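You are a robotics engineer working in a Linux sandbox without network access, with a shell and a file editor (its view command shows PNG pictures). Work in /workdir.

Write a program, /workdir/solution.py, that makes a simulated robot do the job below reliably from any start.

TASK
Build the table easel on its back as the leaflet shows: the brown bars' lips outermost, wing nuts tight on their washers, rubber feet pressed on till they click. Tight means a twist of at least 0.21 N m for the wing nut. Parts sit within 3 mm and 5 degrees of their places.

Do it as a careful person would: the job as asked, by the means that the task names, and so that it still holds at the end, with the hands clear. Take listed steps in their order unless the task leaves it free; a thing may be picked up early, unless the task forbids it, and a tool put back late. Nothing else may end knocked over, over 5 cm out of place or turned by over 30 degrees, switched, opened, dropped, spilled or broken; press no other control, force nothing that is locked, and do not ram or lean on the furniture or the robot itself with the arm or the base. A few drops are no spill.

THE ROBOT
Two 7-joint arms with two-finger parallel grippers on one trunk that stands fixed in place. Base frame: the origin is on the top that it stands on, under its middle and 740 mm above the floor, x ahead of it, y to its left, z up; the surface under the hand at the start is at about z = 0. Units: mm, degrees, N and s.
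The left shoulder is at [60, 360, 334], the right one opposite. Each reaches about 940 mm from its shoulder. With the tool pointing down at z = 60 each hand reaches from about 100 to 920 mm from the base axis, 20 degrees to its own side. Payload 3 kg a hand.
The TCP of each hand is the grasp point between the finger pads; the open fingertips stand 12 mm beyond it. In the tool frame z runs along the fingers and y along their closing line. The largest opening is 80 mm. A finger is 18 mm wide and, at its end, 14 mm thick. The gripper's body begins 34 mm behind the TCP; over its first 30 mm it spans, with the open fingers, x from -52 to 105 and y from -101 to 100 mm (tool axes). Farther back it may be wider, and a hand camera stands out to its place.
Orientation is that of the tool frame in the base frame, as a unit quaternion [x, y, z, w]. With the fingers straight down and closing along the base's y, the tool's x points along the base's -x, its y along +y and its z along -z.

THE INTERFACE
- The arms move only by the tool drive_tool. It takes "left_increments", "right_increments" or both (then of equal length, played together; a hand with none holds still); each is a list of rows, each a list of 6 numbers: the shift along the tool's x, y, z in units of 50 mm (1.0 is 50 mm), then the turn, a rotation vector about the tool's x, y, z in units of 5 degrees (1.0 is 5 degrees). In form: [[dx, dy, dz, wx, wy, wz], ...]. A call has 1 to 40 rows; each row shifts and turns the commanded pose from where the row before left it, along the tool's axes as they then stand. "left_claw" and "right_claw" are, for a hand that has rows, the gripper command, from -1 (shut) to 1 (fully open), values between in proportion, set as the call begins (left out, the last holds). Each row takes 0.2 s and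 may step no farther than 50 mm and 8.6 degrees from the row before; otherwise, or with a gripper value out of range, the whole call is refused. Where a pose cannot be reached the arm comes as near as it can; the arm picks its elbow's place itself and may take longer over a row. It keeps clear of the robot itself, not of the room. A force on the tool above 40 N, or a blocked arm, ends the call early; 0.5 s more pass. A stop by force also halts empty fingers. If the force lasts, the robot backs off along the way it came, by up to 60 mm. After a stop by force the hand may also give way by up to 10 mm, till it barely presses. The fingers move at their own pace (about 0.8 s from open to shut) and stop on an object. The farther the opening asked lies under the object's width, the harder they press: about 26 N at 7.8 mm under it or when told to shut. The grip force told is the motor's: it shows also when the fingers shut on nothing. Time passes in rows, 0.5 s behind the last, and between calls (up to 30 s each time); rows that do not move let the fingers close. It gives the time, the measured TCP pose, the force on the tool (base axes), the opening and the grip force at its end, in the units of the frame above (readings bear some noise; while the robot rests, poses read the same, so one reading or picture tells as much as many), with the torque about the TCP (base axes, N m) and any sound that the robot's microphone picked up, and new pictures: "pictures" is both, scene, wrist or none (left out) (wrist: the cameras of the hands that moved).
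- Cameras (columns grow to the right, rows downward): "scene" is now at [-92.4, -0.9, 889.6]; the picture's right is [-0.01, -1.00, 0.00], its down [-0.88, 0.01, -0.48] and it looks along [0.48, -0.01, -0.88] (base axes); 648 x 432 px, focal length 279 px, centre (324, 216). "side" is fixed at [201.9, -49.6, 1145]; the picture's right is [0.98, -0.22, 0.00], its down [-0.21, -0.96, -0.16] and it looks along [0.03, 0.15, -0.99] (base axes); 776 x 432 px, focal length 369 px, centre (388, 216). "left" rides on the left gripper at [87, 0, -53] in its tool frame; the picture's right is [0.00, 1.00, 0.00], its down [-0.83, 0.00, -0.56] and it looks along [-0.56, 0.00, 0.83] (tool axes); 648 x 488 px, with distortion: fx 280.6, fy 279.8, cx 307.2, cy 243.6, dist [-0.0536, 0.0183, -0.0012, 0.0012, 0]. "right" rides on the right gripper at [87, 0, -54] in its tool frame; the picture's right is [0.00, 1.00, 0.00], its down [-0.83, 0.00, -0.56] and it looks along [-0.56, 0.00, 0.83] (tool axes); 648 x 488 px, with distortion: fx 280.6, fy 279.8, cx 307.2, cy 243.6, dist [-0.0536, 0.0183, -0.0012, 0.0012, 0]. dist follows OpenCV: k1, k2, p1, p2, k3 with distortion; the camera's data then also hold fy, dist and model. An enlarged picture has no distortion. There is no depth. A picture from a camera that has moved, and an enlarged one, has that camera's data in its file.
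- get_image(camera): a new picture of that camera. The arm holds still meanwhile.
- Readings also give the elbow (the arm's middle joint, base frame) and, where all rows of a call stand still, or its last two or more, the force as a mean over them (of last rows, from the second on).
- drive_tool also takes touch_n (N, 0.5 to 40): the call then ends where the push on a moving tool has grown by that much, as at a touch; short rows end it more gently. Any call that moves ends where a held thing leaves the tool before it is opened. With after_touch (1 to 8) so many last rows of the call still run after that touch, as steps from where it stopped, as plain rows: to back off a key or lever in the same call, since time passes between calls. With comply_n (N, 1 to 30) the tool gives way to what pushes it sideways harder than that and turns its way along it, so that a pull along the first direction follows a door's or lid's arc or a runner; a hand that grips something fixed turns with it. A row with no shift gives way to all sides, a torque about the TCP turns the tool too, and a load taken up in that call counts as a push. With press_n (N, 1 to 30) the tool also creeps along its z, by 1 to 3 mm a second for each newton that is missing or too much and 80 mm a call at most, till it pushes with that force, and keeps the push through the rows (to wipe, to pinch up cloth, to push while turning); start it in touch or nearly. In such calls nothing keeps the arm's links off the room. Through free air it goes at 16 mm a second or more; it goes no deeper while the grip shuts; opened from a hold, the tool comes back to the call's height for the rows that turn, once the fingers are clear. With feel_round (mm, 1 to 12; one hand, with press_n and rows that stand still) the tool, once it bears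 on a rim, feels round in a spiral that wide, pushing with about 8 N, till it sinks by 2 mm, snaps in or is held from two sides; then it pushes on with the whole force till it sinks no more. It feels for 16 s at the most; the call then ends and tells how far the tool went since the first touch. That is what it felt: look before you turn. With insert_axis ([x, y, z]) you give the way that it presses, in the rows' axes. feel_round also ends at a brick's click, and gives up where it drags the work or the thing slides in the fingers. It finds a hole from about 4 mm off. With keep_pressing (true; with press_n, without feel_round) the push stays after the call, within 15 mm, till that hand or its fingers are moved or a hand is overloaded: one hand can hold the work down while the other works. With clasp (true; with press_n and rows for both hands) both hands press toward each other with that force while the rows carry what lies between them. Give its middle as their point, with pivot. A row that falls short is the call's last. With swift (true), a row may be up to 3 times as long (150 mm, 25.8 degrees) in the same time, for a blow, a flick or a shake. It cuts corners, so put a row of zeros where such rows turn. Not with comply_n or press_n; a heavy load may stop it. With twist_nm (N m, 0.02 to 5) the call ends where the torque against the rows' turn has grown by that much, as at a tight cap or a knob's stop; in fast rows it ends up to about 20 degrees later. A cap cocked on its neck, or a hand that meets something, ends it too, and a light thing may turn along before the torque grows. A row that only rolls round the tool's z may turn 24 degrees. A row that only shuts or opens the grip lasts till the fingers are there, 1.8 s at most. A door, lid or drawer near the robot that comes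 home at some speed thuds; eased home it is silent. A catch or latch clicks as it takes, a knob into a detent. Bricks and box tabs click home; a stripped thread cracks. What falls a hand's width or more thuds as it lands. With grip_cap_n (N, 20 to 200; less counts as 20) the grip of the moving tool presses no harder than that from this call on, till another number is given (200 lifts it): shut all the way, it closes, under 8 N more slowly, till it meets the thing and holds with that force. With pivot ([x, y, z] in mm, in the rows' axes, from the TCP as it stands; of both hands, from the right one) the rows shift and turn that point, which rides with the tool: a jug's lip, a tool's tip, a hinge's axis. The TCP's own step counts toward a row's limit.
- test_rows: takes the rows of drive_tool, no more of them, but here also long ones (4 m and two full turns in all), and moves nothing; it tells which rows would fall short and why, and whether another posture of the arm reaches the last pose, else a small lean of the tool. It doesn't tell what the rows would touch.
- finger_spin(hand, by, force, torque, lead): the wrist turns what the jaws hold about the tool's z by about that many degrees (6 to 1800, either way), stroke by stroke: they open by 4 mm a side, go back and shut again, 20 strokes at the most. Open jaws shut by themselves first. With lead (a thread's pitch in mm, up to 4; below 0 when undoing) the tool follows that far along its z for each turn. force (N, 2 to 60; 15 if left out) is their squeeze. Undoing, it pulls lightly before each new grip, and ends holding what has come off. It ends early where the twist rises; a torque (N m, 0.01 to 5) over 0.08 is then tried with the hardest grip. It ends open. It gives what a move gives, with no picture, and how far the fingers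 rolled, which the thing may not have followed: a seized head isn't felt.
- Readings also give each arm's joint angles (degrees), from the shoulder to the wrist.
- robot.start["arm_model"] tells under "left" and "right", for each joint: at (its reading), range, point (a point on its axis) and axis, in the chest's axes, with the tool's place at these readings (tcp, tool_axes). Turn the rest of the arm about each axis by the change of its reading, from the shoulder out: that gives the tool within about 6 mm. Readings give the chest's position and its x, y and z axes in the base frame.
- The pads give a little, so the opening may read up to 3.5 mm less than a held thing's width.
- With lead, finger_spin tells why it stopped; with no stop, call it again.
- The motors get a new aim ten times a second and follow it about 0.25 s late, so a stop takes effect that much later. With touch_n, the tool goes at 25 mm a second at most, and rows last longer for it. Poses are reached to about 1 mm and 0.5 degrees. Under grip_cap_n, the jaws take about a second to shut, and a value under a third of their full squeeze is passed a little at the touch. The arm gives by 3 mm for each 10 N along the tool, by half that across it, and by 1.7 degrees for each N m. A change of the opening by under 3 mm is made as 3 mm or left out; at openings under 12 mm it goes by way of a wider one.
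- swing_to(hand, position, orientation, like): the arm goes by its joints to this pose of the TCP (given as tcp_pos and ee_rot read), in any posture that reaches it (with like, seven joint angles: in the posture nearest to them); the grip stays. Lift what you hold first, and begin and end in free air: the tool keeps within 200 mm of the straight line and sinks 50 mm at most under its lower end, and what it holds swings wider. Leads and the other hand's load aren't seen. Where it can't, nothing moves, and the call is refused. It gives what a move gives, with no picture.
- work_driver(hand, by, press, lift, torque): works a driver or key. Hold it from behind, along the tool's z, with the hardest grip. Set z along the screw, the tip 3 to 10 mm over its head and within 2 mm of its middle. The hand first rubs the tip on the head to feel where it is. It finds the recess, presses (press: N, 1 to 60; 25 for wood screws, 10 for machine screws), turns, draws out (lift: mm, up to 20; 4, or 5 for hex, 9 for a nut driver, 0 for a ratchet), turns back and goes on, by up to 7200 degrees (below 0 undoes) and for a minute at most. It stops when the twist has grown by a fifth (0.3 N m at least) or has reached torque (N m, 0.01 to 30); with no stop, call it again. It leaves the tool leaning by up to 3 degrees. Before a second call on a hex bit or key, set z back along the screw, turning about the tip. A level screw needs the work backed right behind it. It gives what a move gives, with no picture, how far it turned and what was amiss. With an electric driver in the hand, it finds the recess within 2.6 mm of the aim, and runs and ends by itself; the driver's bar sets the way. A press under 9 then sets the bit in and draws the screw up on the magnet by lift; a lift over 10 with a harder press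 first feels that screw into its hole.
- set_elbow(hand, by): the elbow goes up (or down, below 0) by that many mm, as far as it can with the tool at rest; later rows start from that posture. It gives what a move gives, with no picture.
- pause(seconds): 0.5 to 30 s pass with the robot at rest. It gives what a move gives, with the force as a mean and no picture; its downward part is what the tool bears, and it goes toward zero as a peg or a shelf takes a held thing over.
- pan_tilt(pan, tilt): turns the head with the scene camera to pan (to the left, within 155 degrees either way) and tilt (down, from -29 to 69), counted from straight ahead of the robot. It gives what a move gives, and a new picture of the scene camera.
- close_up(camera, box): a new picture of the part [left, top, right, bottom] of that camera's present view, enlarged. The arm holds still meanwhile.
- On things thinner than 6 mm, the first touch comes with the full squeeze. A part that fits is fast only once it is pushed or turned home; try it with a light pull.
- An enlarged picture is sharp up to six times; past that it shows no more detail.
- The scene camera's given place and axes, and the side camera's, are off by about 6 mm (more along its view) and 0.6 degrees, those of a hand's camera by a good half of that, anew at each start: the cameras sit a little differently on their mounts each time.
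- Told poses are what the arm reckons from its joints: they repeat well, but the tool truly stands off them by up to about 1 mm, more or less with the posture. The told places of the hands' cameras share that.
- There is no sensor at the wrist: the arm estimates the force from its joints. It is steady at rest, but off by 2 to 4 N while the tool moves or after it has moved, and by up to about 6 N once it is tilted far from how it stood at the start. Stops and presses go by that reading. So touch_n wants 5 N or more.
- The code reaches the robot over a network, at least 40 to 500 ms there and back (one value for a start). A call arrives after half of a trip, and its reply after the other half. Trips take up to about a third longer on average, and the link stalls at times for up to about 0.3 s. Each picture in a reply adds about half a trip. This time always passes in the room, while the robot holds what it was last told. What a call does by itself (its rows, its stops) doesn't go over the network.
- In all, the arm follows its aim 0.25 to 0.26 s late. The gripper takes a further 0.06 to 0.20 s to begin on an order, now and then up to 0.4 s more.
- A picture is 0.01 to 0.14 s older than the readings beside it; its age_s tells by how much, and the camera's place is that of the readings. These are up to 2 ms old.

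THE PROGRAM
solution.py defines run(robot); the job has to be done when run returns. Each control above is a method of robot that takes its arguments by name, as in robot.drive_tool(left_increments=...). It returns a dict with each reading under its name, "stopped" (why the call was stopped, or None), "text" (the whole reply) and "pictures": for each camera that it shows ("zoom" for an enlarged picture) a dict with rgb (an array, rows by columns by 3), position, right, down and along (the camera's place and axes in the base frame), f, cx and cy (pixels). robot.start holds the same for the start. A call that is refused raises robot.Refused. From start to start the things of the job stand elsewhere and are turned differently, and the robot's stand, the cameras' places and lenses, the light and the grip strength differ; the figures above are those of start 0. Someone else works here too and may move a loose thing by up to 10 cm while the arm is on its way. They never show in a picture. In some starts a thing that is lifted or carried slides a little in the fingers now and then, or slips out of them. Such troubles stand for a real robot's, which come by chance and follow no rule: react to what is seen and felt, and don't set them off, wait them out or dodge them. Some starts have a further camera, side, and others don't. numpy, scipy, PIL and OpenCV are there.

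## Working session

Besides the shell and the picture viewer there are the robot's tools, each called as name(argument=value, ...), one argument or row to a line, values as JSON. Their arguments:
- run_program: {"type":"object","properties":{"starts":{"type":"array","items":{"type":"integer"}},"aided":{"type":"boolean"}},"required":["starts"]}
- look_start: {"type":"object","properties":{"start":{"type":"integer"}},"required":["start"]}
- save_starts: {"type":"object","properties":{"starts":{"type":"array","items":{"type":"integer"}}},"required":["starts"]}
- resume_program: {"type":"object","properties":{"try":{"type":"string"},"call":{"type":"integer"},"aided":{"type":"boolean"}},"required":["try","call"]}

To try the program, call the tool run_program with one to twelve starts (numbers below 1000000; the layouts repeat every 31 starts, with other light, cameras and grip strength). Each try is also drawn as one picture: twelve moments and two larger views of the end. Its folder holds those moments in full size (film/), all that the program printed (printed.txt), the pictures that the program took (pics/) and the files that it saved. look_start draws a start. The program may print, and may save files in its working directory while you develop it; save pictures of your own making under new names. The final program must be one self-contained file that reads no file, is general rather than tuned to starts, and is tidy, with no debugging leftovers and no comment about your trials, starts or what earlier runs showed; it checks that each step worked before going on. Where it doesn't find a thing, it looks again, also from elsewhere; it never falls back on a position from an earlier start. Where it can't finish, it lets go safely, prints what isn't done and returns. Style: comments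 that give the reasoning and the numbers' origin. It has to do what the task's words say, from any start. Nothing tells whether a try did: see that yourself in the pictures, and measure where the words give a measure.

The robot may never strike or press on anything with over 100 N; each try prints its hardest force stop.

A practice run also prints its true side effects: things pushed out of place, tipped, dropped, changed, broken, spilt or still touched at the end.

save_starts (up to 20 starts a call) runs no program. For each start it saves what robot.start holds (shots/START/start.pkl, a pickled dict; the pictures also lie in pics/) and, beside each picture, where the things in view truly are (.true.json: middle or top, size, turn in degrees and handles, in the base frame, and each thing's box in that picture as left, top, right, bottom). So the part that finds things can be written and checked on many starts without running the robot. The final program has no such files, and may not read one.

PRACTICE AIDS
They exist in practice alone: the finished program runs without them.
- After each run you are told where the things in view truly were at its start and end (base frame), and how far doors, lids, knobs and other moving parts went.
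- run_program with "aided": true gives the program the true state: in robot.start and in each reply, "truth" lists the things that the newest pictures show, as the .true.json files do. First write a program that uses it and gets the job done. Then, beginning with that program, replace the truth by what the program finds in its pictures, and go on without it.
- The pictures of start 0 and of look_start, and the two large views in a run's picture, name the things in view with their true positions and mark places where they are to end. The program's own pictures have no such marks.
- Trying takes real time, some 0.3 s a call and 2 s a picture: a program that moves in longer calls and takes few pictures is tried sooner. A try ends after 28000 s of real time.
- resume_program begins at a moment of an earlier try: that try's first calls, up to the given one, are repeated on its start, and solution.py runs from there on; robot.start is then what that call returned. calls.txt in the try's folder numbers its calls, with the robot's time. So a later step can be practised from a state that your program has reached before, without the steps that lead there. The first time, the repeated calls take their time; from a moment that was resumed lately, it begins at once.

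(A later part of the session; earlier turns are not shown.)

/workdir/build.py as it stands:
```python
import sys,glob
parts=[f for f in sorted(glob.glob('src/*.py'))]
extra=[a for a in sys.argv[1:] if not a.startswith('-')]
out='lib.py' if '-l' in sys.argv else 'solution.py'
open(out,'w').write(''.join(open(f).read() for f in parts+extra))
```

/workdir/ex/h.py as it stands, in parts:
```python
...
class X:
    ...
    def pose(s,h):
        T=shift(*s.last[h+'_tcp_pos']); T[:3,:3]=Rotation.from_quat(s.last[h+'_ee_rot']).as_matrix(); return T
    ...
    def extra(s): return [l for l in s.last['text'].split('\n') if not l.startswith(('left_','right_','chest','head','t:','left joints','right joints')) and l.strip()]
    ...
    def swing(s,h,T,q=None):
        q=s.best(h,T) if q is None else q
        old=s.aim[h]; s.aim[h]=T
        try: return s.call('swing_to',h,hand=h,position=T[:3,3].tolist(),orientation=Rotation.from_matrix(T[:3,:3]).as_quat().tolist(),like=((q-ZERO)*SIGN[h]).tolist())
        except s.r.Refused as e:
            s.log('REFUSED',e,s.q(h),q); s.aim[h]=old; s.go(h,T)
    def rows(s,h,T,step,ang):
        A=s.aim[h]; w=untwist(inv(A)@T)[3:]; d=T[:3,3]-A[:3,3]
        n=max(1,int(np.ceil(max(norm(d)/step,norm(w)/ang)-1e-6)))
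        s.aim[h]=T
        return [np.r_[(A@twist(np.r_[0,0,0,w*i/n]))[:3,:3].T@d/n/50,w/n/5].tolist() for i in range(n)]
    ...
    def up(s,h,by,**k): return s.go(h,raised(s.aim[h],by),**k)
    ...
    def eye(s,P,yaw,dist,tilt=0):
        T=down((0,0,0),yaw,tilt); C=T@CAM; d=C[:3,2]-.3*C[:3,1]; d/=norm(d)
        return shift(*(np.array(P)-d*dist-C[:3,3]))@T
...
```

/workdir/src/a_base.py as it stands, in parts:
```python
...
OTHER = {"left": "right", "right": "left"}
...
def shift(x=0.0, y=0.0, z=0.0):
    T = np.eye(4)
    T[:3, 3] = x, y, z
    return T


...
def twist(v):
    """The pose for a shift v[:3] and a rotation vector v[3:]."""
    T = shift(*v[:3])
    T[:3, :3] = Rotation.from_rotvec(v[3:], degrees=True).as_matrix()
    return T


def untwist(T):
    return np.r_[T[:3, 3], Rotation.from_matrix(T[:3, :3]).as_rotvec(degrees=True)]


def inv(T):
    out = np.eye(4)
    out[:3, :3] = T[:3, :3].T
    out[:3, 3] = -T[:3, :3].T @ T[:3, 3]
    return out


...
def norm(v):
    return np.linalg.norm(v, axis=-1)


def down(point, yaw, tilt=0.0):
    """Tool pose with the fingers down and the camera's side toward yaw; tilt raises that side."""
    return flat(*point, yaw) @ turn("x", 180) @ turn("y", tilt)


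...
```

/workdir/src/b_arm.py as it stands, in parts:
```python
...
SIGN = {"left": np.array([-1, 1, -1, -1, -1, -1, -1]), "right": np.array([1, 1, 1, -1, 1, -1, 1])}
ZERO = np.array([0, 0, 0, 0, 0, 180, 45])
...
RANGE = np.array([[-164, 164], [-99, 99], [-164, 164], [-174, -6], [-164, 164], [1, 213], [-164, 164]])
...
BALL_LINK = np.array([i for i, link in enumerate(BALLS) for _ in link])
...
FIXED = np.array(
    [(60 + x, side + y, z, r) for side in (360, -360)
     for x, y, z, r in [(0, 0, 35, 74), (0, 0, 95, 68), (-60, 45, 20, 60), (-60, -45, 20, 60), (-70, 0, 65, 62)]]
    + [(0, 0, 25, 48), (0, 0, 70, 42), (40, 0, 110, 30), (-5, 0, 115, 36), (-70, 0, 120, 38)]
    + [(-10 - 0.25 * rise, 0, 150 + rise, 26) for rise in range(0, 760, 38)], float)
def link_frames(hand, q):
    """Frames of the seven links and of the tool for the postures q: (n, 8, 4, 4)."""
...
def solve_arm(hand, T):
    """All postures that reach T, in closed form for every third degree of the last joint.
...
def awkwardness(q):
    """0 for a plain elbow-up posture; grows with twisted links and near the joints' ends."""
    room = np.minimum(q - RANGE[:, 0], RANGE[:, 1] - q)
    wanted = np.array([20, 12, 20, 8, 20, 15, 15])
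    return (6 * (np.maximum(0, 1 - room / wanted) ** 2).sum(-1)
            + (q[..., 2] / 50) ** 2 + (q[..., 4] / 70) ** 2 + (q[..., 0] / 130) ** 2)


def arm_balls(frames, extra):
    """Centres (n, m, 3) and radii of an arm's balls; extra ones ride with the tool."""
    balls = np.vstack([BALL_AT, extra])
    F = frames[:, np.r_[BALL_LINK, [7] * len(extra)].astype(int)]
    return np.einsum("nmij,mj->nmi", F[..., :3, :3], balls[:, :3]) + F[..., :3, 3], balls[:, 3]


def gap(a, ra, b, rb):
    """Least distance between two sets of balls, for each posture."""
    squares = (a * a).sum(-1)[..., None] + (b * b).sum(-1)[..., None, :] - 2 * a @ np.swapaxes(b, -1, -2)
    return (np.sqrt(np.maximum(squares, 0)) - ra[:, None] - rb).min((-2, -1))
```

View /workdir/pics/a.png

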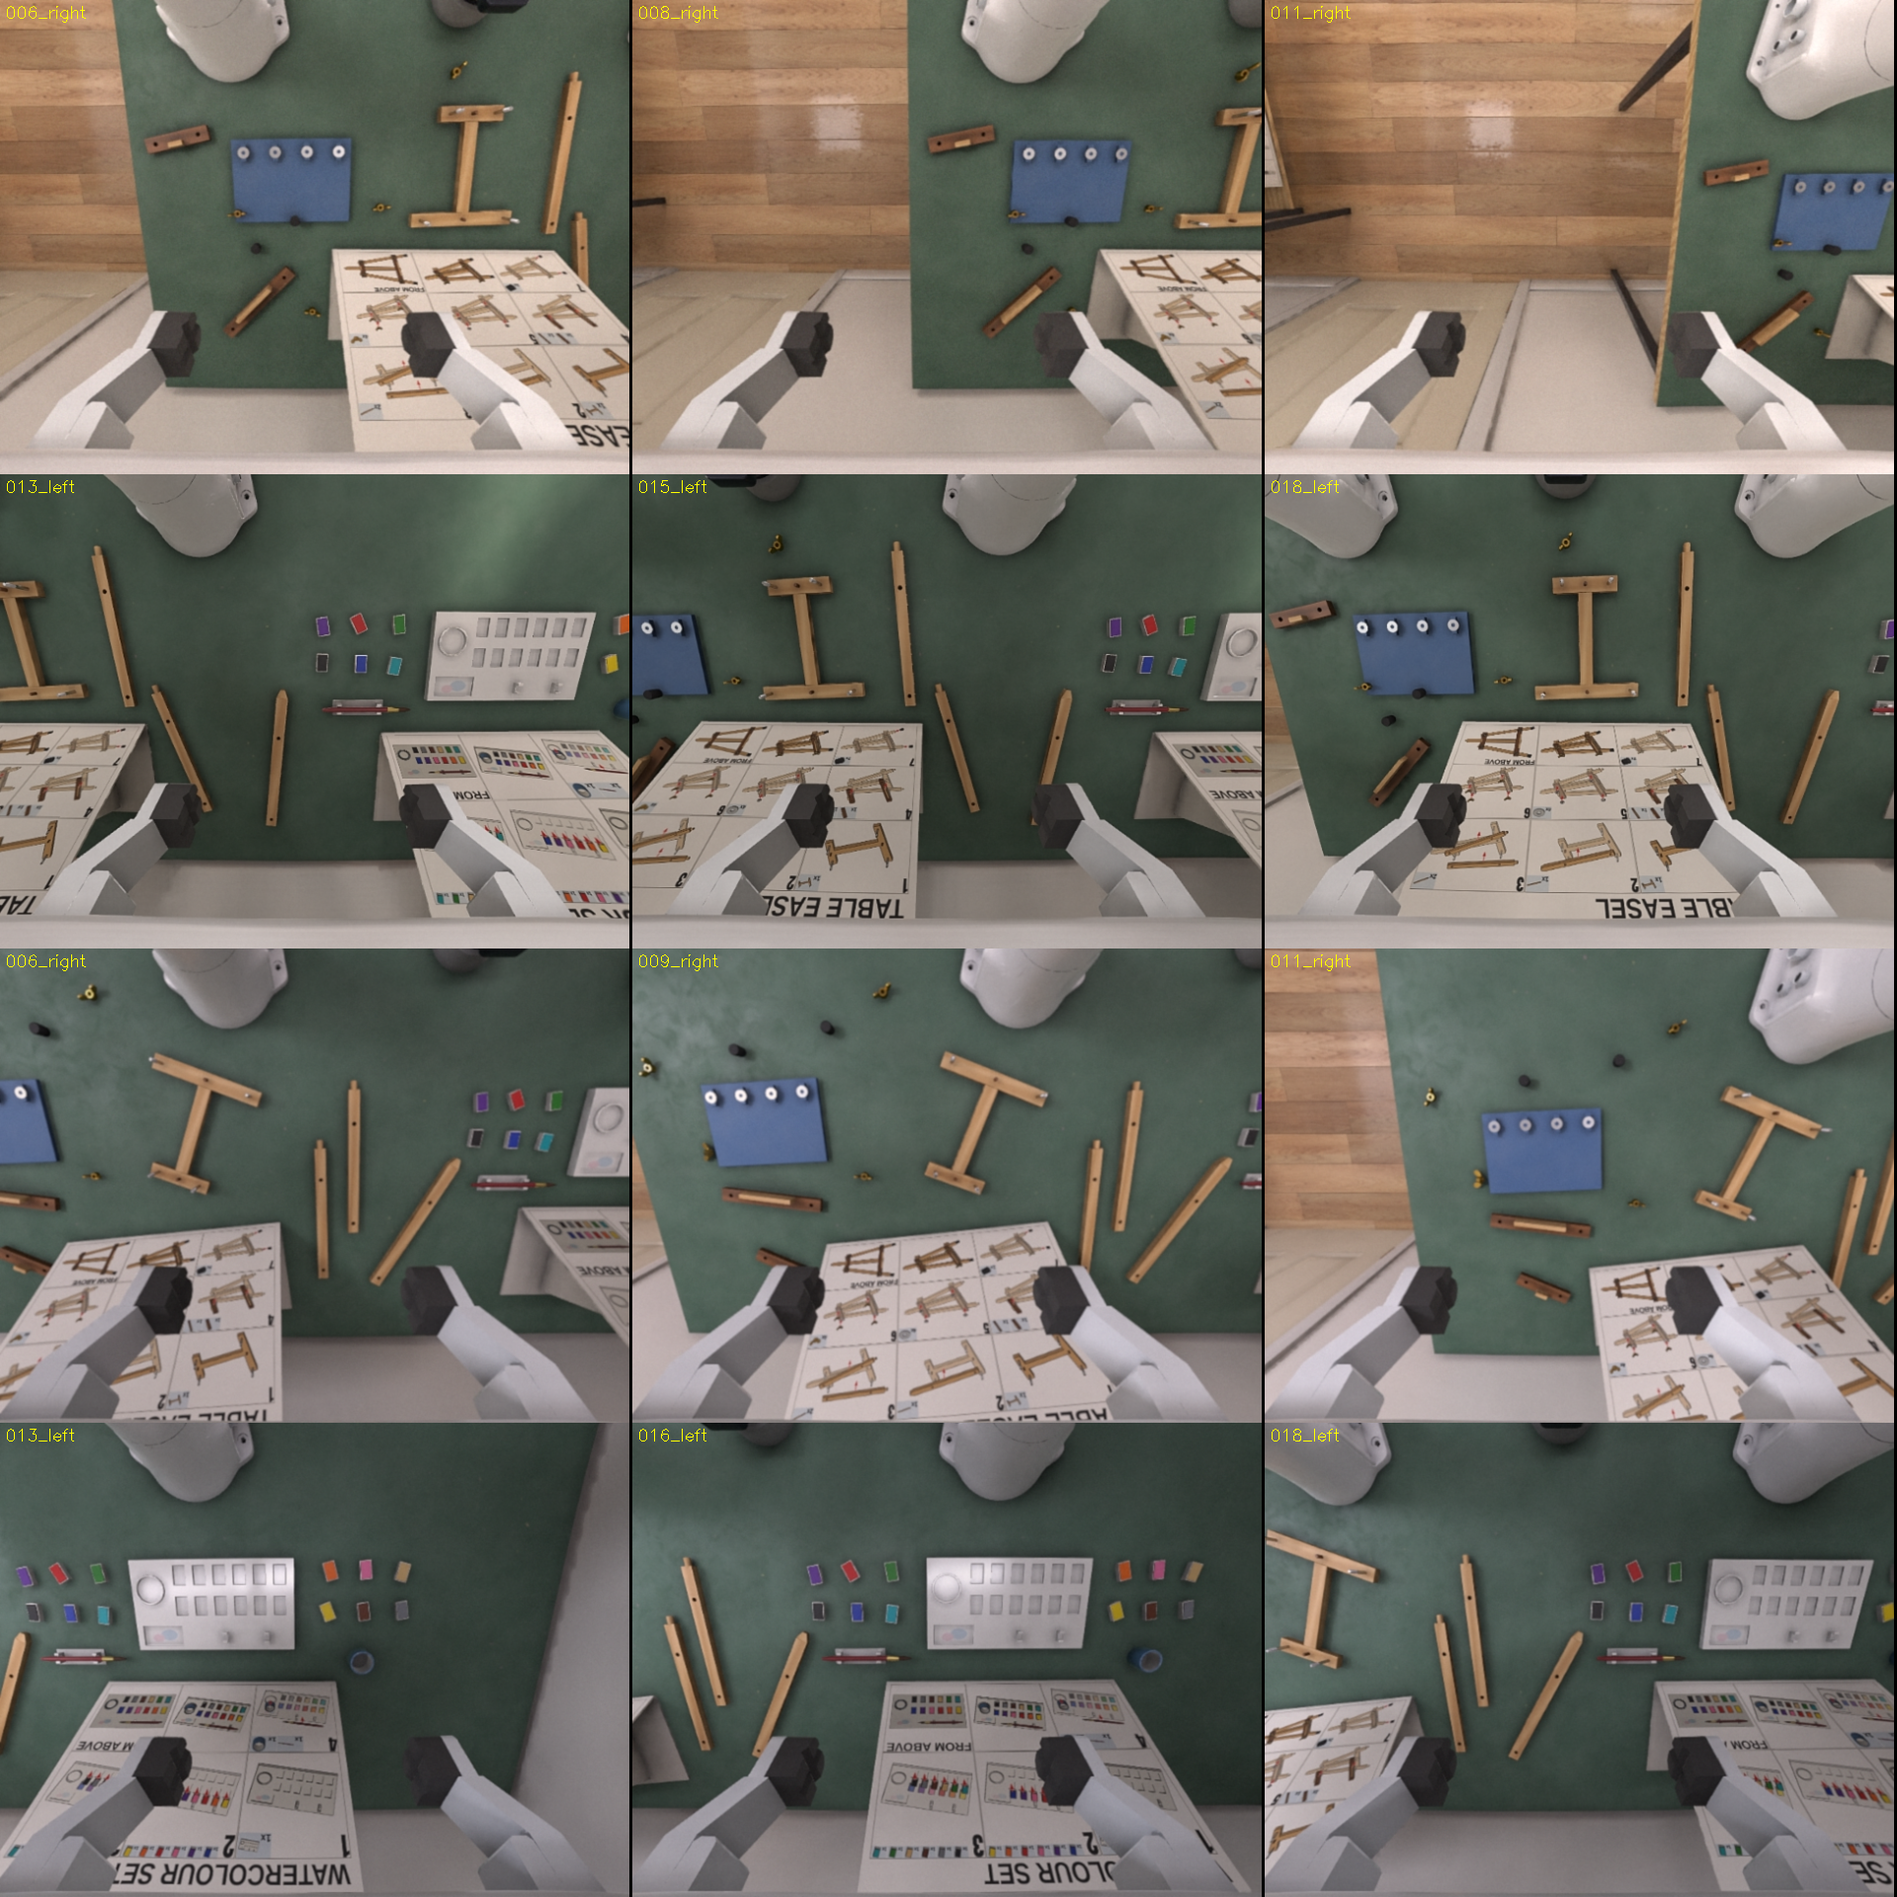

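```bash
cd /workdir && cat > ex/p7.py <<'E'
NOX=np.zeros((0,4))
def gaps(h,q,qo):
    a,r=arm_balls(link_frames(h,q),NOX); b,rb=arm_balls(link_frames(OTHER[h],qo),NOX)
    far=BALL_LINK>=4; near=BALL_LINK<=1; hand=BALL_LINK>=6
    own=np.minimum(gap(a[:,far],r[far],a[:,near],r[near]),gap(a[:,hand],r[hand],a[:,BALL_LINK==2],r[BALL_LINK==2]))
    mov=BALL_LINK>=2
    return np.c_[own,gap(a[:,mov],r[mov],FIXED[None,:,:3],FIXED[:,3]),gap(a,r,b,rb),(a[:,mov,2]-r[mov]).min(1)]
def tent(h,q):
    a,r=arm_balls(link_frames(h,q),NOX)
    return ((a[...,0]+r>470)&(a[...,1]+r>-150)&(a[...,1]-r<300)&(a[...,2]-r<280)).any(1)|(a[...,0]+r>720).any(1)
def main(x):
    rng=np.random.default_rng(int(abs(x.last['right_tcp_pos'][0])*10)); h='right'; data=[]
    x.up('left',100); x.up('right',60)
    for i in range(170):
        if i%34==0:
            x.swing(h,down((350,-550,350),160)); x.aim[h]=x.pose(h)
            x.swing('left',down([(300,620,400),(300,620,400),(300,620,400),(380,300,350),(330,150,250)][i//34],180)); x.aim['left']=x.pose('left')
        qo=x.q('left'); q0=x.q(h)
        while True:
            r=rng.choice([rng.uniform(130,280),rng.uniform(280,650)]); a=rng.uniform(-90,100)
            T=down((60+r*np.cos(np.radians(a)),-360+r*np.sin(np.radians(a)),rng.uniform(130,260)),rng.uniform(-180,180),rng.choice([0,0,0,20,45,-30]))
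            q=solve_arm(h,T)
            if not len(q): continue
            ok=(gaps(h,q,qo).min(1)>10)&~tent(h,q)
            if not ok.any(): continue
            q=q[ok]; c=awkwardness(q); q=q[c.argmin()]
            if c.min()>5: continue
            path=q0+np.linspace(0,1,20)[:,None]*(q-q0)
            if tent(h,path).any(): continue
            break
        d=dict(q0=q0,q=q,qo=qo,T=T,T0=x.pose(h),t0=x.last['t'],g=gaps(h,path,qo).min(0))
        if rng.random()<.6:
            d['how']='swing'
            try:
                x.last=x.r.swing_to(hand=h,position=T[:3,3].tolist(),orientation=Rotation.from_matrix(T[:3,:3]).as_quat().tolist(),like=((q-ZERO)*SIGN[h]).tolist()); d['said']=str(x.extra())
            except x.r.Refused as e: d['said']='REFUSED '+str(e)
        else:
            d['how']='line'; x.aim[h]=x.pose(h); rows=x.rows(h,T,40,8)
            t=x.r.test_rows(right_increments=rows); d['test']=t['text']
            if 'short' in t['text'] or len(rows)>40: d['said']='skip'
            else: x.last=x.r.drive_tool(right_increments=rows); d['said']=str(x.extra())
        d.update(q1=x.q(h),T1=x.pose(h),t1=x.last['t']); data.append(d); x.aim[h]=x.pose(h)
        pickle.dump(data,open('moves.pkl','wb'))
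E
python3 build.py ex/h.py ex/p7.py
```

```text
(no output)
```

run_program(
  starts=[0,31],
)

```text
start 0: the program ran to its end; ended at 596 s after 231 calls; force stops 0; side effects: none; picture: runs/022_start0/film.png
truly, at the start (base frame, mm): easel back frame middle [207.0, 146.0, 25.0], turned -34.0 degrees; easel leg middle [370.0, 345.0, 6.0], turned -11.0 degrees; easel leg middle [354.0, 415.0, 6.0], turned 3.0 degrees; easel mast middle [413.0, 478.0, 6.0], turned -170.0 degrees; canvas ledge middle [419.0, -198.0, 16.0], turned -93.0 degrees; top clamp bar middle [482.0, -211.0, 12.0], turned -108.0 degrees; wing nut middle [512.0, -343.0, 9.0], turned -103.0 degrees; wing nut middle [450.0, -319.0, 9.0], turned -179.0 degrees; wing nut middle [207.0, -368.0, 9.0], turned 138.0 degrees; rubber foot middle [102.0, -181.0, 10.0], turned 97.0 degrees; rubber foot middle [187.0, -60.0, 10.0], turned 169.0 degrees; easel leaflet middle [582.0, 74.0, 133.0], turned -91.0 degrees; fittings board middle [290.0, -220.0, 9.0], turned -90.0 degrees
truly, at the end (base frame, mm): easel back frame middle [207.0, 146.0, 25.0], turned -34.0 degrees; easel leg middle [370.0, 345.0, 6.0], turned -11.0 degrees; easel leg middle [354.0, 415.0, 6.0], turned 3.0 degrees; easel mast middle [413.0, 478.0, 6.0], turned -170.0 degrees; canvas ledge middle [419.0, -198.0, 16.0], turned -93.0 degrees; top clamp bar middle [482.0, -211.0, 12.0], turned -108.0 degrees; wing nut middle [450.0, -319.0, 9.0], turned -179.0 degrees; wing nut middle [207.0, -368.0, 9.0], turned 138.0 degrees; rubber foot middle [102.0, -181.0, 10.0], turned 97.0 degrees; rubber foot middle [187.0, -60.0, 10.0], turned 169.0 degrees; easel leaflet middle [582.0, 74.0, 133.0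], turned -91.0 degrees; fittings board middle [290.0, -220.0, 9.0], turned -90.0 degrees

start 31: the program ran to its end; ended at 605 s after 222 calls; force stops 0; side effects: none; picture: runs/022_start31/film.png
truly, at the start (base frame, mm): easel back frame middle [207.0, 145.0, 25.0], turned -34.0 degrees; easel leg middle [370.0, 345.0, 6.0], turned -11.0 degrees; easel leg middle [354.0, 415.0, 6.0], turned 3.0 degrees; easel mast middle [413.0, 478.0, 6.0], turned -170.0 degrees; canvas ledge middle [419.0, -198.0, 16.0], turned -93.0 degrees; top clamp bar middle [482.0, -211.0, 12.0], turned -108.0 degrees; easel washer middle [242.0, -142.0, 18.0], turned 90.0 degrees; easel washer middle [242.0, -194.0, 18.0], turned 90.0 degrees; easel washer middle [242.0, -246.0, 18.0], turned 90.0 degrees; easel washer middle [242.0, -298.0, 18.0], turned 90.0 degrees; wing nut middle [379.0, -18.0, 9.0], turned -94.0 degrees; wing nut middle [512.0, -343.0, 9.0], turned -103.0 degrees; wing nut middle [449.0, -319.0, 9.0], turned -179.0 degrees; wing nut middle [207.0, -369.0, 9.0], turned 138.0 degrees; rubber foot middle [102.0, -181.0, 10.0], turned 97.0 degrees; rubber foot middle [187.0, -60.0, 10.0], turned 169.0 degrees
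truly, at the end (base frame, mm): easel back frame middle [207.0, 145.0, 25.0], turned -34.0 degrees; easel leg middle [370.0, 345.0, 6.0], turned -11.0 degrees; easel leg middle [354.0, 415.0, 6.0], turned 3.0 degrees; easel mast middle [413.0, 478.0, 6.0], turned -170.0 degrees; canvas ledge middle [419.0, -198.0, 16.0], turned -93.0 degrees; top clamp bar middle [482.0, -211.0, 12.0], turned -108.0 degrees; easel washer middle [242.0, -142.0, 18.0], turned 90.0 degrees; easel washer middle [242.0, -194.0, 18.0], turned 90.0 degrees; easel washer middle [242.0, -246.0, 18.0], turned 90.0 degrees; easel washer middle [242.0, -298.0, 18.0], turned 90.0 degrees; wing nut middle [379.0, -18.0, 9.0], turned -94.0 degrees; wing nut middle [512.0, -343.0, 9.0], turned -103.0 degrees; wing nut middle [449.0, -319.0, 9.0], turned -179.0 degrees; wing nut middle [207.0, -369.0, 9.0], turned 138.0 degrees; rubber foot middle [102.0, -181.0, 10.0], turned 97.0 degrees; rubber foot middle [187.0, -60.0, 10.0], turned 169.0 degrees
```

```bash
cd /workdir && cat > t.py <<'E'
from dbg import *
D=sum([pickle.load(open(f'runs/022_start{s}/moves.pkl','rb')) for s in (0,31)],[])
print(len(D))
import collections
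print(collections.Counter((d['how'],d['said'][:60]) for d in D))
for d in D:
    if d['how']=='swing':
        path=d['q0']+np.linspace(0,1,30)[:,None]*(d['q']-d['q0']); P=link_frames('right',path)[:,7,:3,3]
        a,b=P[0],P[-1]; t=np.clip((P-a)@(b-a)/((b-a)@(b-a)),0,1); dev=norm(P-a-t[:,None]*(b-a)).max(); sink=min(a[2],b[2])-P[:,2].min()
        d['dev'],d['sink']=dev,sink
S=[d for d in D if d['how']=='swing']
for d in S:
    if 'REF' in d['said'] or d['dev']>200 or d['sink']>50 or d['g'].min()<5 or abs(d['q1']-d['q']).max()>4:
        print('REF' if 'REF' in d['said'] else 'ok ',d['g'].round(0),'dev %.0f sink %.0f'%(d['dev'],d['sink']),'dt %.1f'%(d['t1']-d['t0']),d['q0'].round(0),d['q'].round(0),'' if 'REF' in d['said'] else abs(d['q1']-d['q']).max().round(0))
E
python3 t.py | cut -c1-200
```

```text
340
Counter({('swing', '[]'): 143, ('line', '[]'): 63, ('line', 'skip'): 60, ('swing', "['stops so far: 1']"): 43, ('line', "['stops so far: 1']"): 26, ('swing', 'REFUSED it found no way there; nothing mo
ok  [ 59.  14. 210. 155.] dev 383 sink 2 dt 5.2 [ -16.   31.  -51. -122.   36.  137.   34.] [  22.  -76.   74. -170.   72.  101.  111.] 1.0
ok  [123.  40.  88. 173.] dev 76 sink 0 dt 3.3 [ -11.  -29.   87. -146.   44.  136.  -60.] [  70.    6.   -1. -144.    0.  150. -129.] 6.0
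ok  [ 81. 217. 338. 218.] dev 220 sink 0 dt 4.4 [  46.  -26.    3. -167.   56.  157.  -41.] [ -73.   -9.    3. -142.  -23.  125.  -15.] 2.0
ok  [ 11. 143. 361. 152.] dev 67 sink 0 dt 6.1 [   4.   21.  -45. -124.    3.  111. -162.] [-130.  -47.   16. -171.   22.   79.   54.] 4.0
ok  [ 50.  90. 400. 153.] dev 15 sink 4 dt 2.9 [ -70.  -20.  -19. -168.  -12.  149.  -30.] [-110.  -27.   37. -171.   36.  101.   51.] 5.0
ok  [ 53.  90. 401. 154.] dev 9 sink 0 dt 2.6 [-106.  -26.   33. -171.   35.  102.   52.] [ -45.   -3.   18. -150.  -22.  106.   27.] 4.0
ok  [116. 205. 485. 151.] dev 20 sink 6 dt 2.5 [ -49.   -3.   23. -150.  -22.  106.   27.] [ -36.    3.   10. -148.   -1.  151.   96.] 11.0
ok  [115.  76. 110. 246.] dev 163 sink 0 dt 5.0 [ -31.  -37.   -2. -151.   -1.  114.   33.] [  67.   -3.   12. -131.   -3.   99. -141.] 7.0
ok  [ 81.  -9. 107. 228.] dev 27 sink 0 dt 2.2 [  56.    4.   17. -136.   -2.  140.  -14.] [  82.  -40.   15. -167.   12.  128.   36.] 1.0
ok  [ 66.  84. 190. 201.] dev 206 sink 0 dt 5.1 [ -59.  -51.   -3. -174.  -10.   94. -147.] [  81.  -21.   -5. -168.  -42.  149.  -33.] 2.0
ok  [128. 278. 483. 133.] dev 28 sink 0 dt 3.0 [ -12.    4.   -3. -144.   -3.  117. -138.] [ -63.   -1.   18. -137.  -29.  142.  -51.] 38.0
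ok  [ 80.  -4.  72. 178.] dev 66 sink 28 dt 5.8 [ 104.  -40.  -26. -168.  -22.  129. -150.] [  16.   17.   73. -136.  -25.  139.   63.] 1.0
ok  [ 87.  65. 108. 187.] dev 224 sink 3 dt 4.6 [ -29.  -32.   -7. -164.   18.   92.   69.] [ 101.    1.  -28. -150.  -62.  181.  105.] 13.0
ok  [ 49.  66. 107. 187.] dev 371 sink 0 dt 7.6 [  88.    1.  -15. -150.  -63.  181.  106.] [-146.  -70.   54. -169.   62.   86.   78.] 5.0
ok  [ 36. -18. 219. 253.] dev 217 sink 0 dt 6.0 [-142.  -66.   50. -170.   59.   91.   80.] [  28.  -88.   54. -170.   55.   86.  120.] 0.0
ok  [ 37.  47. 229. 177.] dev 441 sink 0 dt 6.0 [  28.  -88.   54. -170.   54.   86.  120.] [-88.  32.   0. -99.  44. 106.  93.] 3.0
REF [143. -30.  56. 140.] dev 171 sink 0 dt 0.0 [  50.   11.    4. -135.    4.  102.   50.] [  -5.  -74.   82. -135.   73.   96.  -54.] 
ok  [131.   4.  35. 120.] dev 46 sink 20 dt 3.9 [  58.   24.   18. -118.   36.  140.  -65.] [ 122.   21.  -38. -142.  -46.  194.   99.] 27.0
ok  [ 13.   6.  69. 123.] dev 261 sink 0 dt 4.5 [ 112.   22.  -29. -138.  -33.  185.   72.] [  29.  -82.  -67. -169.  -66.   94.  -66.] 1.0
ok  [101. 181. 335. 126.] dev 158 sink 0 dt 4.1 [  13.  -17.    7. -154.   -8.  109. -150.] [ -51.   -4.    3. -158.  127.  174.  -90.] 9.0
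ok  [ 37. 142. 184. 128.] dev 187 sink 22 dt 3.4 [ -30.  -37.   -3. -151.   -2.  114.   33.] [ -54.   11.   64. -163. -111.  202.   75.] 5.0
ok  [ 44.  91. 104.  46.] dev 117 sink 61 dt 5.8 [-151.   76.  118. -165.  -60.   97. -154.] [  -7.  -30.   66. -169.   51.  144.  -93.] 4.0
ok  [136. 311. 355. 153.] dev 14 sink 9 dt 4.8 [ -24.   30.  -57. -106.   31.   91. -132.] [ -74.    8.   -7. -139.    2.  147.   21.] 4.0
ok  [ 88. -35.  54. 106.] dev 99 sink 63 dt 5.8 [   5.   48.   97. -134.  -54.  114.  -14.] [  10.  -20.   35. -164.  144.  164.   87.] 1.0
ok  [ 37.  23.  87. 139.] dev 102 sink 97 dt 5.3 [  85.  -40.    9. -169.   -1.   85.   35.] [ -24.   19.   92. -139.  -28.  155. -132.] 2.0
ok  [ 58. -39. 115. -15.] dev 248 sink 160 dt 6.9 [ -53.   60.  141. -171.  -36.  112.   71.] [ 146.  -12.  -60. -151.  -17.  144.  -69.] 5.0
ok  [119. 181. 197. 216.] dev 265 sink 0 dt 5.3 [  84.  -31. -121. -110.  -32.  123.  100.] [  57.  -11.    2. -149.   39.  127.  -78.] 1.0
ok  [ 87. 161. 357. 242.] dev 42 sink 0 dt 4.9 [ -72.  -37.  -23. -164.   18.  120.  -71.] [ -76.    6.    7. -127.   18.  121.   90.] 6.0
ok  [124. 255. 460. 162.] dev 307 sink 0 dt 5.6 [  26.  -66.  -92. -118.  -69.  103.  -47.] [ -39.    3.   23. -146.  103.  154.   90.] 14.0
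ok  [ 73. 200. 426. 164.] dev 349 sink 0 dt 10.8 [ -83.   13.   18. -129.  142.  213.  129.] [  42.  -17.  -26. -165. -146.  162.   12.] 3.0
ok  [ 83. 200. 399. 138.] dev 17 sink 5 dt 4.2 [  21.  -25.    6. -167.    4.  141.  147.] [ -65.    2.   69. -150.  -48.  117.   15.] 15.0
ok  [ 83.  82. 278. 241.] dev 247 sink 0 dt 4.8 [ -66.  -15.  -12. -145.   15.  118.   90.] [  61.  -35.    0. -166.   28.   94.   75.] 2.0
ok  [ 76.  43. 217. 125.] dev 222 sink 0 dt 4.9 [ -50.  -14.  -20. -170.  -33.  114.   33.] [  86.  -40.   11. -165.   -5.  108.   12.] 2.0
ok  [ 23.  71. 292. 263.] dev 112 sink 0 dt 6.3 [   7.  -84.  -60. -171.  -59.   92.   74.] [  -6.  -89.   56. -171.   57.   86. -150.] 5.0
REF [ 87.  47.  20. 160.] dev 26 sink 0 dt 0.0 [  73.  -15.  -26. -164.   -4.  170. -149.] [  78.   15.    5. -128.  -17.  126.   18.] 
ok  [ 78. -24. 157. 143.] dev 93 sink 22 dt 3.8 [  96.    8.  -13. -153.   53.  194.   17.] [  78.  -20.   10. -165.   10.  101.   48.] 2.0
REF [ 13. 116. 435. 193.] dev 101 sink 4 dt 0.0 [  69.  -25.  -50. -159.  -29.  139.  -92.] [ -23.  -49.  -33. -172.  -38.   80.   36.] 
ok  [121. 293. 397. 197.] dev 71 sink 0 dt 3.6 [ -62.   -5.    3. -147.    0.  143.  -90.] [  -1.    4.    7. -142.   -1.  146.   15.] 6.0
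ok  [ 39.  12. 306. 169.] dev 272 sink 0 dt 6.7 [ -77.   30.   -8. -107.    6.  136.  -84.] [ -37.  -82.   57. -172.   56.   93.   96.] 1.0
ok  [ 76. 143. 428. 131.] dev 10 sink 0 dt 6.3 [ -73.   22.   48. -134.   34.  128.   91.] [ -70.  -34.   33. -170.   31.  107. -129.] 5.0
ok  [ 46. 146. 304. 206.] dev 145 sink 0 dt 5.0 [ -36.   16.  -12. -113.    9.   84.   50.] [-119.  -67.   57. -169.   63.   78. -117.] 6.0
ok  [130. 322. 470. 160.] dev 20 sink 0 dt 2.8 [ -47.    9.   -6. -142.    2.  151. -135.] [ -19.   17.  -21. -136.   27.  197. -144.] 6.0
ok  [ 73.  50.  95. 256.] dev 101 sink 0 dt 7.8 [   7.  -18.   -1. -157.   31.  148.  146.] [   9.  -86.   59. -168.   59.   88. -144.] 6.0
REF [ 95. -58. -56. 181.] dev 501 sink 0 dt 0.0 [ -73.  -26.  -11. -161.   -6.  135. -134.] [  -1.  -85.   97. -124.   54.  131.  -81.] 
```

```bash
cd /workdir && cat > t.py <<'E'
from dbg import *
D=sum([pickle.load(open(f'runs/022_start{s}/moves.pkl','rb')) for s in (0,31)],[])
for i,d in enumerate(D):
    if 'stops' in d['said'] and 'stops' not in D[i-1]['said'] and D[i-1]['said']!='skip': print(i,d['how'],d['said'],d['q0'],d['q'],d['q1'],d['g'],untwist(inv(d['T'])@d['T1']))
def jac(h,q):
    F=link_frames(h,q)[0]; z=F[:7,:3,2]
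    return F[7],np.r_[np.cross(z,F[7,:3,3]-F[:7,:3,3]).T*np.pi/180,z.T]
def follow(h,q,A,B,p):
    w=untwist(inv(A)@B)[3:]; dd=B[:3,3]-A[:3,3]; n=int(max(norm(dd)/20,norm(w)/5))+1; q=q.copy(); q0=q.copy()
    for i in list(range(1,n+1))+[n]:
        T=shift(*dd*i/n)@A@twist(np.r_[0,0,0,w*i/n]); P,J=jac(h,q)
        e=np.r_[T[:3,3]-P[:3,3],untwist(T@inv(P))[3:]]
        W=np.diag(p['w']); Ji=W@J.T@np.linalg.inv(J@W@J.T+1e-3*np.eye(6))
        q=np.clip(q+Ji@e+(np.eye(7)-Ji@J)@(p['k']*(p['rest']-q)),*RANGE.T)
    return q
L=[d for d in D if d['how']=='line' and d['said']!='skip']
for k in (0,.01,.03):
    E=np.array([follow('right',d['q0'],d['T0'],d['T'],dict(w=np.ones(7),k=k,rest=np.array([0,0,0,-130,0,130,45.])))-d['q1'] for d in L])
    print(k,np.percentile(abs(E).max(1),[25,50,75,90,100]))
E=np.array([follow('right',d['q0'],d['T0'],d['T'],dict(w=np.ones(7),k=0,rest=0))-d['q1'] for d in L])
for d,e in list(zip(L,E))[:40]: print(d['q0'].round(0),d['q1'].round(0),e.round(0))
for d in [d for d in D if d['said']=='skip'][:8]: print(d['test'][:400])
E
python3 t.py | cut -c1-420
```

```text
88 swing ['stops so far: 1', "stopped (right hand): the arm was blocked (arm near the robot's body); the commanded pose is now the measured one"] [  58.1   24.4   18.1 -118.1   35.7  139.9  -65. ] [ 121.56   21.17  -38.03 -142.15  -45.96  193.62   99.  ] [ 111.5   21.9  -29.4 -138.2  -32.6  184.9   71.7] [130.54   4.36  35.01 120.24] [-23.5  -47.77  19.08   5.89   3.69 -11.87]
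0 [  0.68   1.38   2.46  53.29 152.36]
0.01 [  1.61   5.59  18.12  48.76 148.6 ]
0.03 [  5.99  12.36  29.86  49.16 143.89]
[ -30.  -37.   -2. -151.   -2.  113.   33.] [ -69.    3.  -20. -146.    3.  149.   94.] [-1. -0.  2.  0. -1. -0.  1.]
[ -69.    3.  -20. -146.    3.  149.   94.] [ -73.   16.   -6. -117.    2.  133.    1.] [ 1.  0. -1.  0.  1. -0. -0.]
[  -4.  -28.  -45. -169.  -34.  143.  -42.] [ -16.   31.  -51. -122.   36.  137.   34.] [ 1. -0. -0. -0. -0.  0.  0.]
[  22.  -76.   74. -170.   71.  101.  111.] [ -11.  -29.   87. -146.   44.  136.  -60.] [-2. -7.  1.  1.  7. -5. -4.]
[  14.   -3.  -15. -152.  -10.  105.   39.] [  64.  -33.   21. -169.  -28.  110.    1.] [-0. -0.  1. -0.  0.  0.  0.]
[ 101.   15.  -33. -124.  -32.  136.  151.] [ 109.  -11.  -27. -150.   -3.  120.   53.] [ 0.  0. -0.  0. -0. -0.  0.]
[  55.  -24.   -3. -153.  -11.  101. -150.] [   4.   21.  -45. -124.    3.  111. -162.] [ 2.  0. -1.  0.  0. -0. -0.]
[ -22.   -4.    2. -158.    0.  154. -111.] [ -34.   -9.   11. -147.  -21.  128.   -7.] [-2. -0.  2. -0.  0.  0. -0.]
[  55.  -32.    9. -166.    6.  134.   18.] [-164.  -34.  105. -114.   21.  105.   -1.] [ 152.   49. -146.   -0.  -21.    3.   16.]
[  60.   -3.   19. -131.   -3.   99. -141.] [  56.    4.   17. -136.   -2.  140.  -14.] [ 2. -0. -2. -0.  0. -0. -0.]
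[ -53.   -6.   -0. -161.    0.  155.   32.] [ -52.    5.   -2. -134.   22.  126.   90.] [-2.  0.  2.  0.  0. -0.  0.]
[ -77.    7.   -5. -130.    1.  136.  -75.] [ -59.  -51.   -3. -174.  -10.   94. -147.] [-2.  1.  3.  0.  2.  0. -1.]
[ -36.  -41.   56. -169.   44.  112.   38.] [ -37.  -17.   21. -162.   12.  146.  -93.] [-2. -0.  2.  0.  0. -0.  0.]
[ -19.  -23.  -18. -165.   45.  157.  -45.] [ -14.   28.  -18.  -96.   11.   93. -133.] [ 1.  0. -1. -0.  1.  0. -1.]
[ -26.   -1.  -20. -137.  -29.  142.  -51.] [   2.  -16.   14. -166.   48.  150.  115.] [-1. -0.  0.  0.  1. -0. -0.]
[ -30.  -37.   -2. -151.   -2.  113.   33.] [ -25.    6.    3. -133.   -4.  119.   38.] [-1.  0.  1.  0. -0. -0.  0.]
[ -25.    6.    3. -133.   -4.  119.   38.] [ -14.  -95.   74. -163.   49.   64.  164.] [10. 25. -9. -3. -9. 18.  0.]
[ -14.  -95.   74. -163.   49.   64.  164.] [-73. -48. 114. -88.  60.  64.  65.] [ 1. -3. -3.  0.  2. -2. -1.]
[-73. -48. 114. -88.  60.  64.  65.] [ -71.   15.   31. -114.  -10.  126.  -75.] [-2.  1.  2. -0. -1.  1.  1.]
[ -71.   15.   31. -114.  -10.  126.  -75.] [ -66.  -38.   39. -160.   10.  114.   -2.] [ 2.  2. -2.  1. -2. -1.  1.]
[  74.   17.   -3. -118.   30.  144.  150.] [  52.   24.    4. -105.   10.   86.   58.] [ 2.  0. -2. -0.  1. -0. -0.]
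[  52.   24.    4. -105.   10.   86.   58.] [  59.   31.   11. -102.  -49.  105.    1.] [ 1. -0. -1. -0.  1.  1.  0.]
[  59.   31.   11. -102.  -49.  105.    1.] [  50.   11.    4. -135.    4.  102.   50.] [-1. -0.  1.  0. -0. -1. -0.]
[  28.  -80.  -67. -169.  -66.   95.  -66.] [  54.  -84.  -64. -165.  -63.   89. -144.] [ 2. -3. -1.  0. -2. -3.  2.]
[  54.  -84.  -64. -165.  -63.   89. -144.] [  66.  -67.  -48. -165.  -41.   73. -128.] [ 1. -0. -0.  0. -0. -0. -0.]
[ -23.  -84.  -66. -168.  -66.   91. -153.] [  43.  -45. -103. -135.  -60.  128.   15.] [-0. -1.  0. -0. -1. -1.  0.]
[ -48.   12.   -9. -117.   21.  103. -105.] [ -25.  -54.   46. -164.   35.   95.   32.] [ 1.  1. -1.  0. -1.  0.  0.]
[ -25.  -54.   46. -164.   35.   95.   32.] [ -91.   12.   31. -120.   18.  135.  141.] [-1. -0.  1. -0. -0.  0.  0.]
[  35.  -27.  -89. -146.  -42.  137. -149.] [  38.  -11.  -43. -149.  -12.  139.  -49.] [ 1. -0. -1. -0. -0.  1. -0.]
[ -14.   12.  -11. -129.   68.  130.   99.] [ -22.    3.  -25. -133.    2.  135.   51.] [ 0. -0. -0. -0. -0.  1.  0.]
[ -77.  -12.  -27. -164.   48.  126.   78.] [ -60.   13.  -15. -132.    5.  144.  164.] [-2. -0.  2. -0. -0.  0.  0.]
[  62.  -29.  -72. -154.  -41.  136. -151.] [   6.  -49.  -53. -155.  -33.   85. -120.] [ 0.  0. -0.  0.  0.  0. -0.]
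[   6.  -49.  -53. -155.  -33.   85. -120.] [  16.  -44.  -69. -170.  -60.  131. -124.] [-0. -2. -1. -0. -1. -1.  0.]
[ -76.  -29.   -5. -169.   -4.  140.  150.] [ -64.  -34.  -16. -162.  -11.  129.   98.] [-0.  0. -0.  0.  0. -0.  0.]
[ -64.  -34.  -16. -162.  -11.  129.   98.] [ -25.  -18.   -9. -156.   18.   97.   66.] [-0. -0.  0. -0. -0. -0. -0.]
[ -24.  -40.   36. -169.   51.   90.   67.] [ -40.   -2.   44. -136.    2.  135.   43.] [-4. -0.  4. -0.  0.  0. -0.]
[ -22.    4.    8. -133.   22.  127.   96.] [ -53.   -6.  -27. -150.  -14.  100.   37.] [-2.  0.  2. -0.  0.  0. -0.]
[ -37.  -50.   64. -169.   69.  108.   76.] [ -77.   33.   43. -114.   -6.  113.  -97.] [-1.  0.  1. -0. -1.  0.  1.]
[ -77.   33.   43. -114.   -6.  113.  -97.] [ -70.  -38.   54. -168.   28.  119.   10.] [ 1.  1. -1. -0. -1.  1.  0.]
[ -70.  -38.   54. -168.   28.  119.   10.] [ -92.  -32.   41. -172.   34.  142.  -60.] [ 12.   3. -16.  -1. -13.   4.   9.]
right hand would fall short: row 5, 6, 7, 8, 9, 10, 11, 12, 13, 14, 15, 16 (row 5: joint 4 at its end (1 is at the shoulder); short by 25.0 mm and 5.0 degrees; another posture of the arm reaches the last pose)
right hand would fall short: row 2, 3, 4, 5, 6, 7, 8, 9, 10, 11, 12, 13, 14, 15, 16 (row 2: the arm would meet the robot's body; short by 35.0 mm and 4.0 degrees; another posture of the arm reaches the last pose)
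right hand would fall short: row 4, 5, 6, 7, 8, 9, 10, 11, 12, 13, 14, 15, 16, 17, 18 (row 4: the arm would meet the robot's body; short by 12.0 mm and 5.0 degrees; another posture of the arm reaches the last pose)
right hand would fall short: row 9, 10, 11, 12, 13, 14, 15, 16, 17, 18, 19, 20, 21, 22, 23 (row 9: the arm would meet the robot's body; short by 12.0 mm and 7.0 degrees; another posture of the arm reaches the last pose)
right hand would fall short: row 12 (row 12: joint 7 at its end (1 is at the shoulder); short by 5.0 mm and 1.0 degrees; another posture of the arm reaches the last pose)
right hand would fall short: row 13, 14, 15, 16, 17 (row 13: joint 7 at its end (1 is at the shoulder); short by 4.0 mm and 2.0 degrees; another posture of the arm reaches the last pose)
right hand would fall short: row 1, 2, 3, 4, 5 (row 1: the arm would meet the robot's body; short by 22.0 mm and 5.0 degrees; another posture of the arm reaches the last pose)
right hand would fall short: row 9, 10, 11, 12, 13, 14, 15 (row 9: joint 7 at its end (1 is at the shoulder); short by 5.0 mm and 2.0 degrees; another posture of the arm reaches the last pose)
```

```bash
cd /workdir && cat > t.py <<'E'
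from dbg import *
import re
D=sum([pickle.load(open(f'runs/022_start{s}/moves.pkl','rb')) for s in (0,31)],[])
NOX=np.zeros((0,4))
def gaps(h,q,qo):
    a,r=arm_balls(link_frames(h,q),NOX); b,rb=arm_balls(link_frames(OTHER[h],qo),NOX)
    far=BALL_LINK>=4; near=BALL_LINK<=1; hand=BALL_LINK>=6
    own=np.minimum(gap(a[:,far],r[far],a[:,near],r[near]),gap(a[:,hand],r[hand],a[:,BALL_LINK==2],r[BALL_LINK==2]))
    mov=BALL_LINK>=2
    return np.c_[own,gap(a[:,mov],r[mov],FIXED[None,:10,:3],FIXED[:10,3]),gap(a[:,mov],r[mov],FIXED[None,10:,:3],FIXED[10:,3]),gap(a,r,b,rb),(a[:,mov,2]-r[mov]).min(1)]
def jac(h,q):
    F=link_frames(h,q)[0]; z=F[:7,:3,2]
    return F[7],np.r_[np.cross(z,F[7,:3,3]-F[:7,:3,3]).T*np.pi/180,z.T]
def follow(h,q,A,B):
    w=untwist(inv(A)@B)[3:]; dd=B[:3,3]-A[:3,3]; n=max(1,int(np.ceil(max(norm(dd)/40,norm(w)/8)-1e-6))); q=q.copy(); out=[]
    for i in range(1,n+1):
        T=shift(*dd*i/n)@A@twist(np.r_[0,0,0,w*i/n])
        for _ in range(2):
            P,J=jac(h,q)
            e=np.r_[T[:3,3]-P[:3,3],untwist(T@inv(P))[3:]]
            q=q+J.T@np.linalg.solve(J@J.T+1e-3*np.eye(6),e)
        out.append(q)
    return np.array(out)
for d in D:
    if d['how']!='line': continue
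    Q=follow('right',d['q0'],d['T0'],d['T']); g=gaps('right',Q,d['qo']); room=np.minimum(Q-RANGE[:,0],RANGE[:,1]-Q).min(1)
    m=re.search(r'\(row (\d+): ([^;(]*)',d['test'])
    if m and 'meet' in m[2]:
        i=int(m[1])-1; print('bad',m[2][-14:],'before',g[max(i-1,0)].round(0),'at',g[i].round(0),'room',room[:i+1].min().round(0),Q[i].round(0))
    elif not m and g.min()<20: print('ok ',g.min(0).round(0),room.min().round(0))
E
python3 t.py | cut -c1-420 | sort
```

```text
bad  the other arm before [134. 199. -17.  35. 216.] at [138. 198. -16.  35. 213.] room 7.0 [ -12.  -86.   83. -138.   82.   88.   -4.]
bad  the other arm before [139. 212. 134.  34. 271.] at [140. 202. 130.  23. 269.] room 9.0 [ -17.   26.   91. -137.  -33.  146. -155.]
bad e robot's body before [  1. 165. 247. 483. 251.] at [ -3. 162. 265. 482. 246.] room 3.0 [  -5.  -80.  -55. -171.  -40.   75.  101.]
bad e robot's body before [  1. 186. 287. 465. 188.] at [ -6. 180. 275. 465. 192.] room 2.0 [   0.  -46.  -65. -172.  -72.  139. -108.]
bad e robot's body before [  4. 149. 151. 396. 262.] at [  4. 149. 151. 396. 262.] room -2.0 [ -35.  -93.  -55. -176.  -35.   79.  118.]
bad e robot's body before [  6. 125. 287. 479. 199.] at [  4. 115. 277. 480. 198.] room -3.0 [  -2.  -76.  -63. -177.  -57.   83.   60.]
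bad e robot's body before [ 14. 145.  93. 299. 273.] at [ -4. 134. 114. 329. 269.] room -5.0 [  32.  -85.   35. -179.   42.   76.   58.]
bad e robot's body before [ 18. 143. 380. 483. 209.] at [ 18. 143. 380. 483. 209.] room 1.0 [  28.  -86.  -63. -173.  -39.   72.  -82.]
bad e robot's body before [ 18. 155. 322. 467. 163.] at [ 21. 148. 325. 467. 159.] room -5.0 [  16.  -57.  -78. -168.  -55.  119. -169.]
bad e robot's body before [ 21. 145.  68. 253. 246.] at [ 10. 146.  55. 247. 250.] room -3.0 [ -60.  -65.   18. -177.   26.   90.  -79.]
bad e robot's body before [ 22. 144. 100. 299. 270.] at [ -1. 135. 128. 329. 262.] room -5.0 [  28.  -81.   37. -179.   42.   81.   55.]
bad e robot's body before [ 23. 198. 368. 304. 262.] at [ 23. 188. 341. 282. 257.] room -2.0 [  50.  -80.  -51. -176.  -56.   95.  -71.]
bad e robot's body before [ 24. 150. 159. 367. 230.] at [ 16. 144. 140. 357. 233.] room -1.0 [ -31.  -50.   -1. -175.    3.   91.   65.]
bad e robot's body before [ 30.  54. 252. 447. 160.] at [ 29.  52. 224. 424. 160.] room -20.0 [  36.   -7.  -18. -163.  184.  203.  -70.]
bad e robot's body before [ 34. 135.  94. 286. 225.] at [ -1. 121. 134. 333. 229.] room -10.0 [  69.  -62.   11. -184.  -29.  106.  -18.]
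bad e robot's body before [ 38.  79. 167. 434. 169.] at [ 18.  69. 131. 400. 175.] room -7.0 [ -88.  -43.  -22. -181.   10.  102.   75.]
bad e robot's body before [ 41. 113.  99. 287. 216.] at [ 48. 111. 115. 251. 207.] room -6.0 [ -20.  -52.   36. -178.    5.  105.   -2.]
bad e robot's body before [ 45. 184.  88. 230. 273.] at [  6. 160. 129. 262. 271.] room -5.0 [  79.  -69.    8. -179.    7.   95.   41.]
bad e robot's body before [ 49. 193. 229. 418. 228.] at [ 24. 171. 219. 416. 226.] room -6.0 [ -24.  -36.  -12. -180.  -47.  164.  -67.]
bad e robot's body before [ 52. 141. 105. 316. 241.] at [ 20. 125. 133. 355. 241.] room -3.0 [  53.  -55.   -2. -177.   19.   87.   72.]
bad e robot's body before [ 53. 206. 228. 407. 262.] at [ 51. 208. 212. 437. 260.] room -7.0 [  -1.  -53.    9. -181.    2.  139. -108.]
bad e robot's body before [ 54. 150. 129. 357. 236.] at [ 24. 130.  62. 360. 240.] room -9.0 [ -51.  -73.  -30. -183.  -11.  105.  -33.]
bad e robot's body before [ 56. 140. 140. 408. 194.] at [ 50. 128. 104. 384. 195.] room -7.0 [ -46.  -52.    8. -181.    5.  106. -123.]
bad e robot's body before [ 58. 158. 174. 404. 225.] at [ 55. 152. 191. 402. 230.] room -5.0 [  -2.  -52.   26. -179.   45.  130.   96.]
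bad e robot's body before [ 59. 194. 171. 375. 237.] at [ 49. 171. 147. 367. 233.] room -8.0 [ -30.  -52.   -7. -182.   -7.  130. -138.]
bad e robot's body before [131. 218.  -9.  53. 287.] at [141. 190. -20.  52. 282.] room 2.0 [   1.  -36.   79. -136.   42.  120.   59.]
ok  [ 14. 194. 297. 465. 180.] 4.0
ok  [ 15. 200. 385. 484. 243.] 5.0
ok  [ 16. 169. 150.  75. 176.] -17.0
ok  [ 59. 174. -13. 269. 134.] 5.0
ok  [ 61. 177. -13.  79. 207.] 5.0
ok  [ 65. 158.  -9. 139. 202.] 5.0
ok  [ 98. 233. -41.  61. 192.] 15.0
ok  [-25. 134. 241. 465. 171.] -1.0
ok  [117. 188.  19.  89. 205.] 21.0
ok  [136. 167. -47.  54. 200.] 35.0
```

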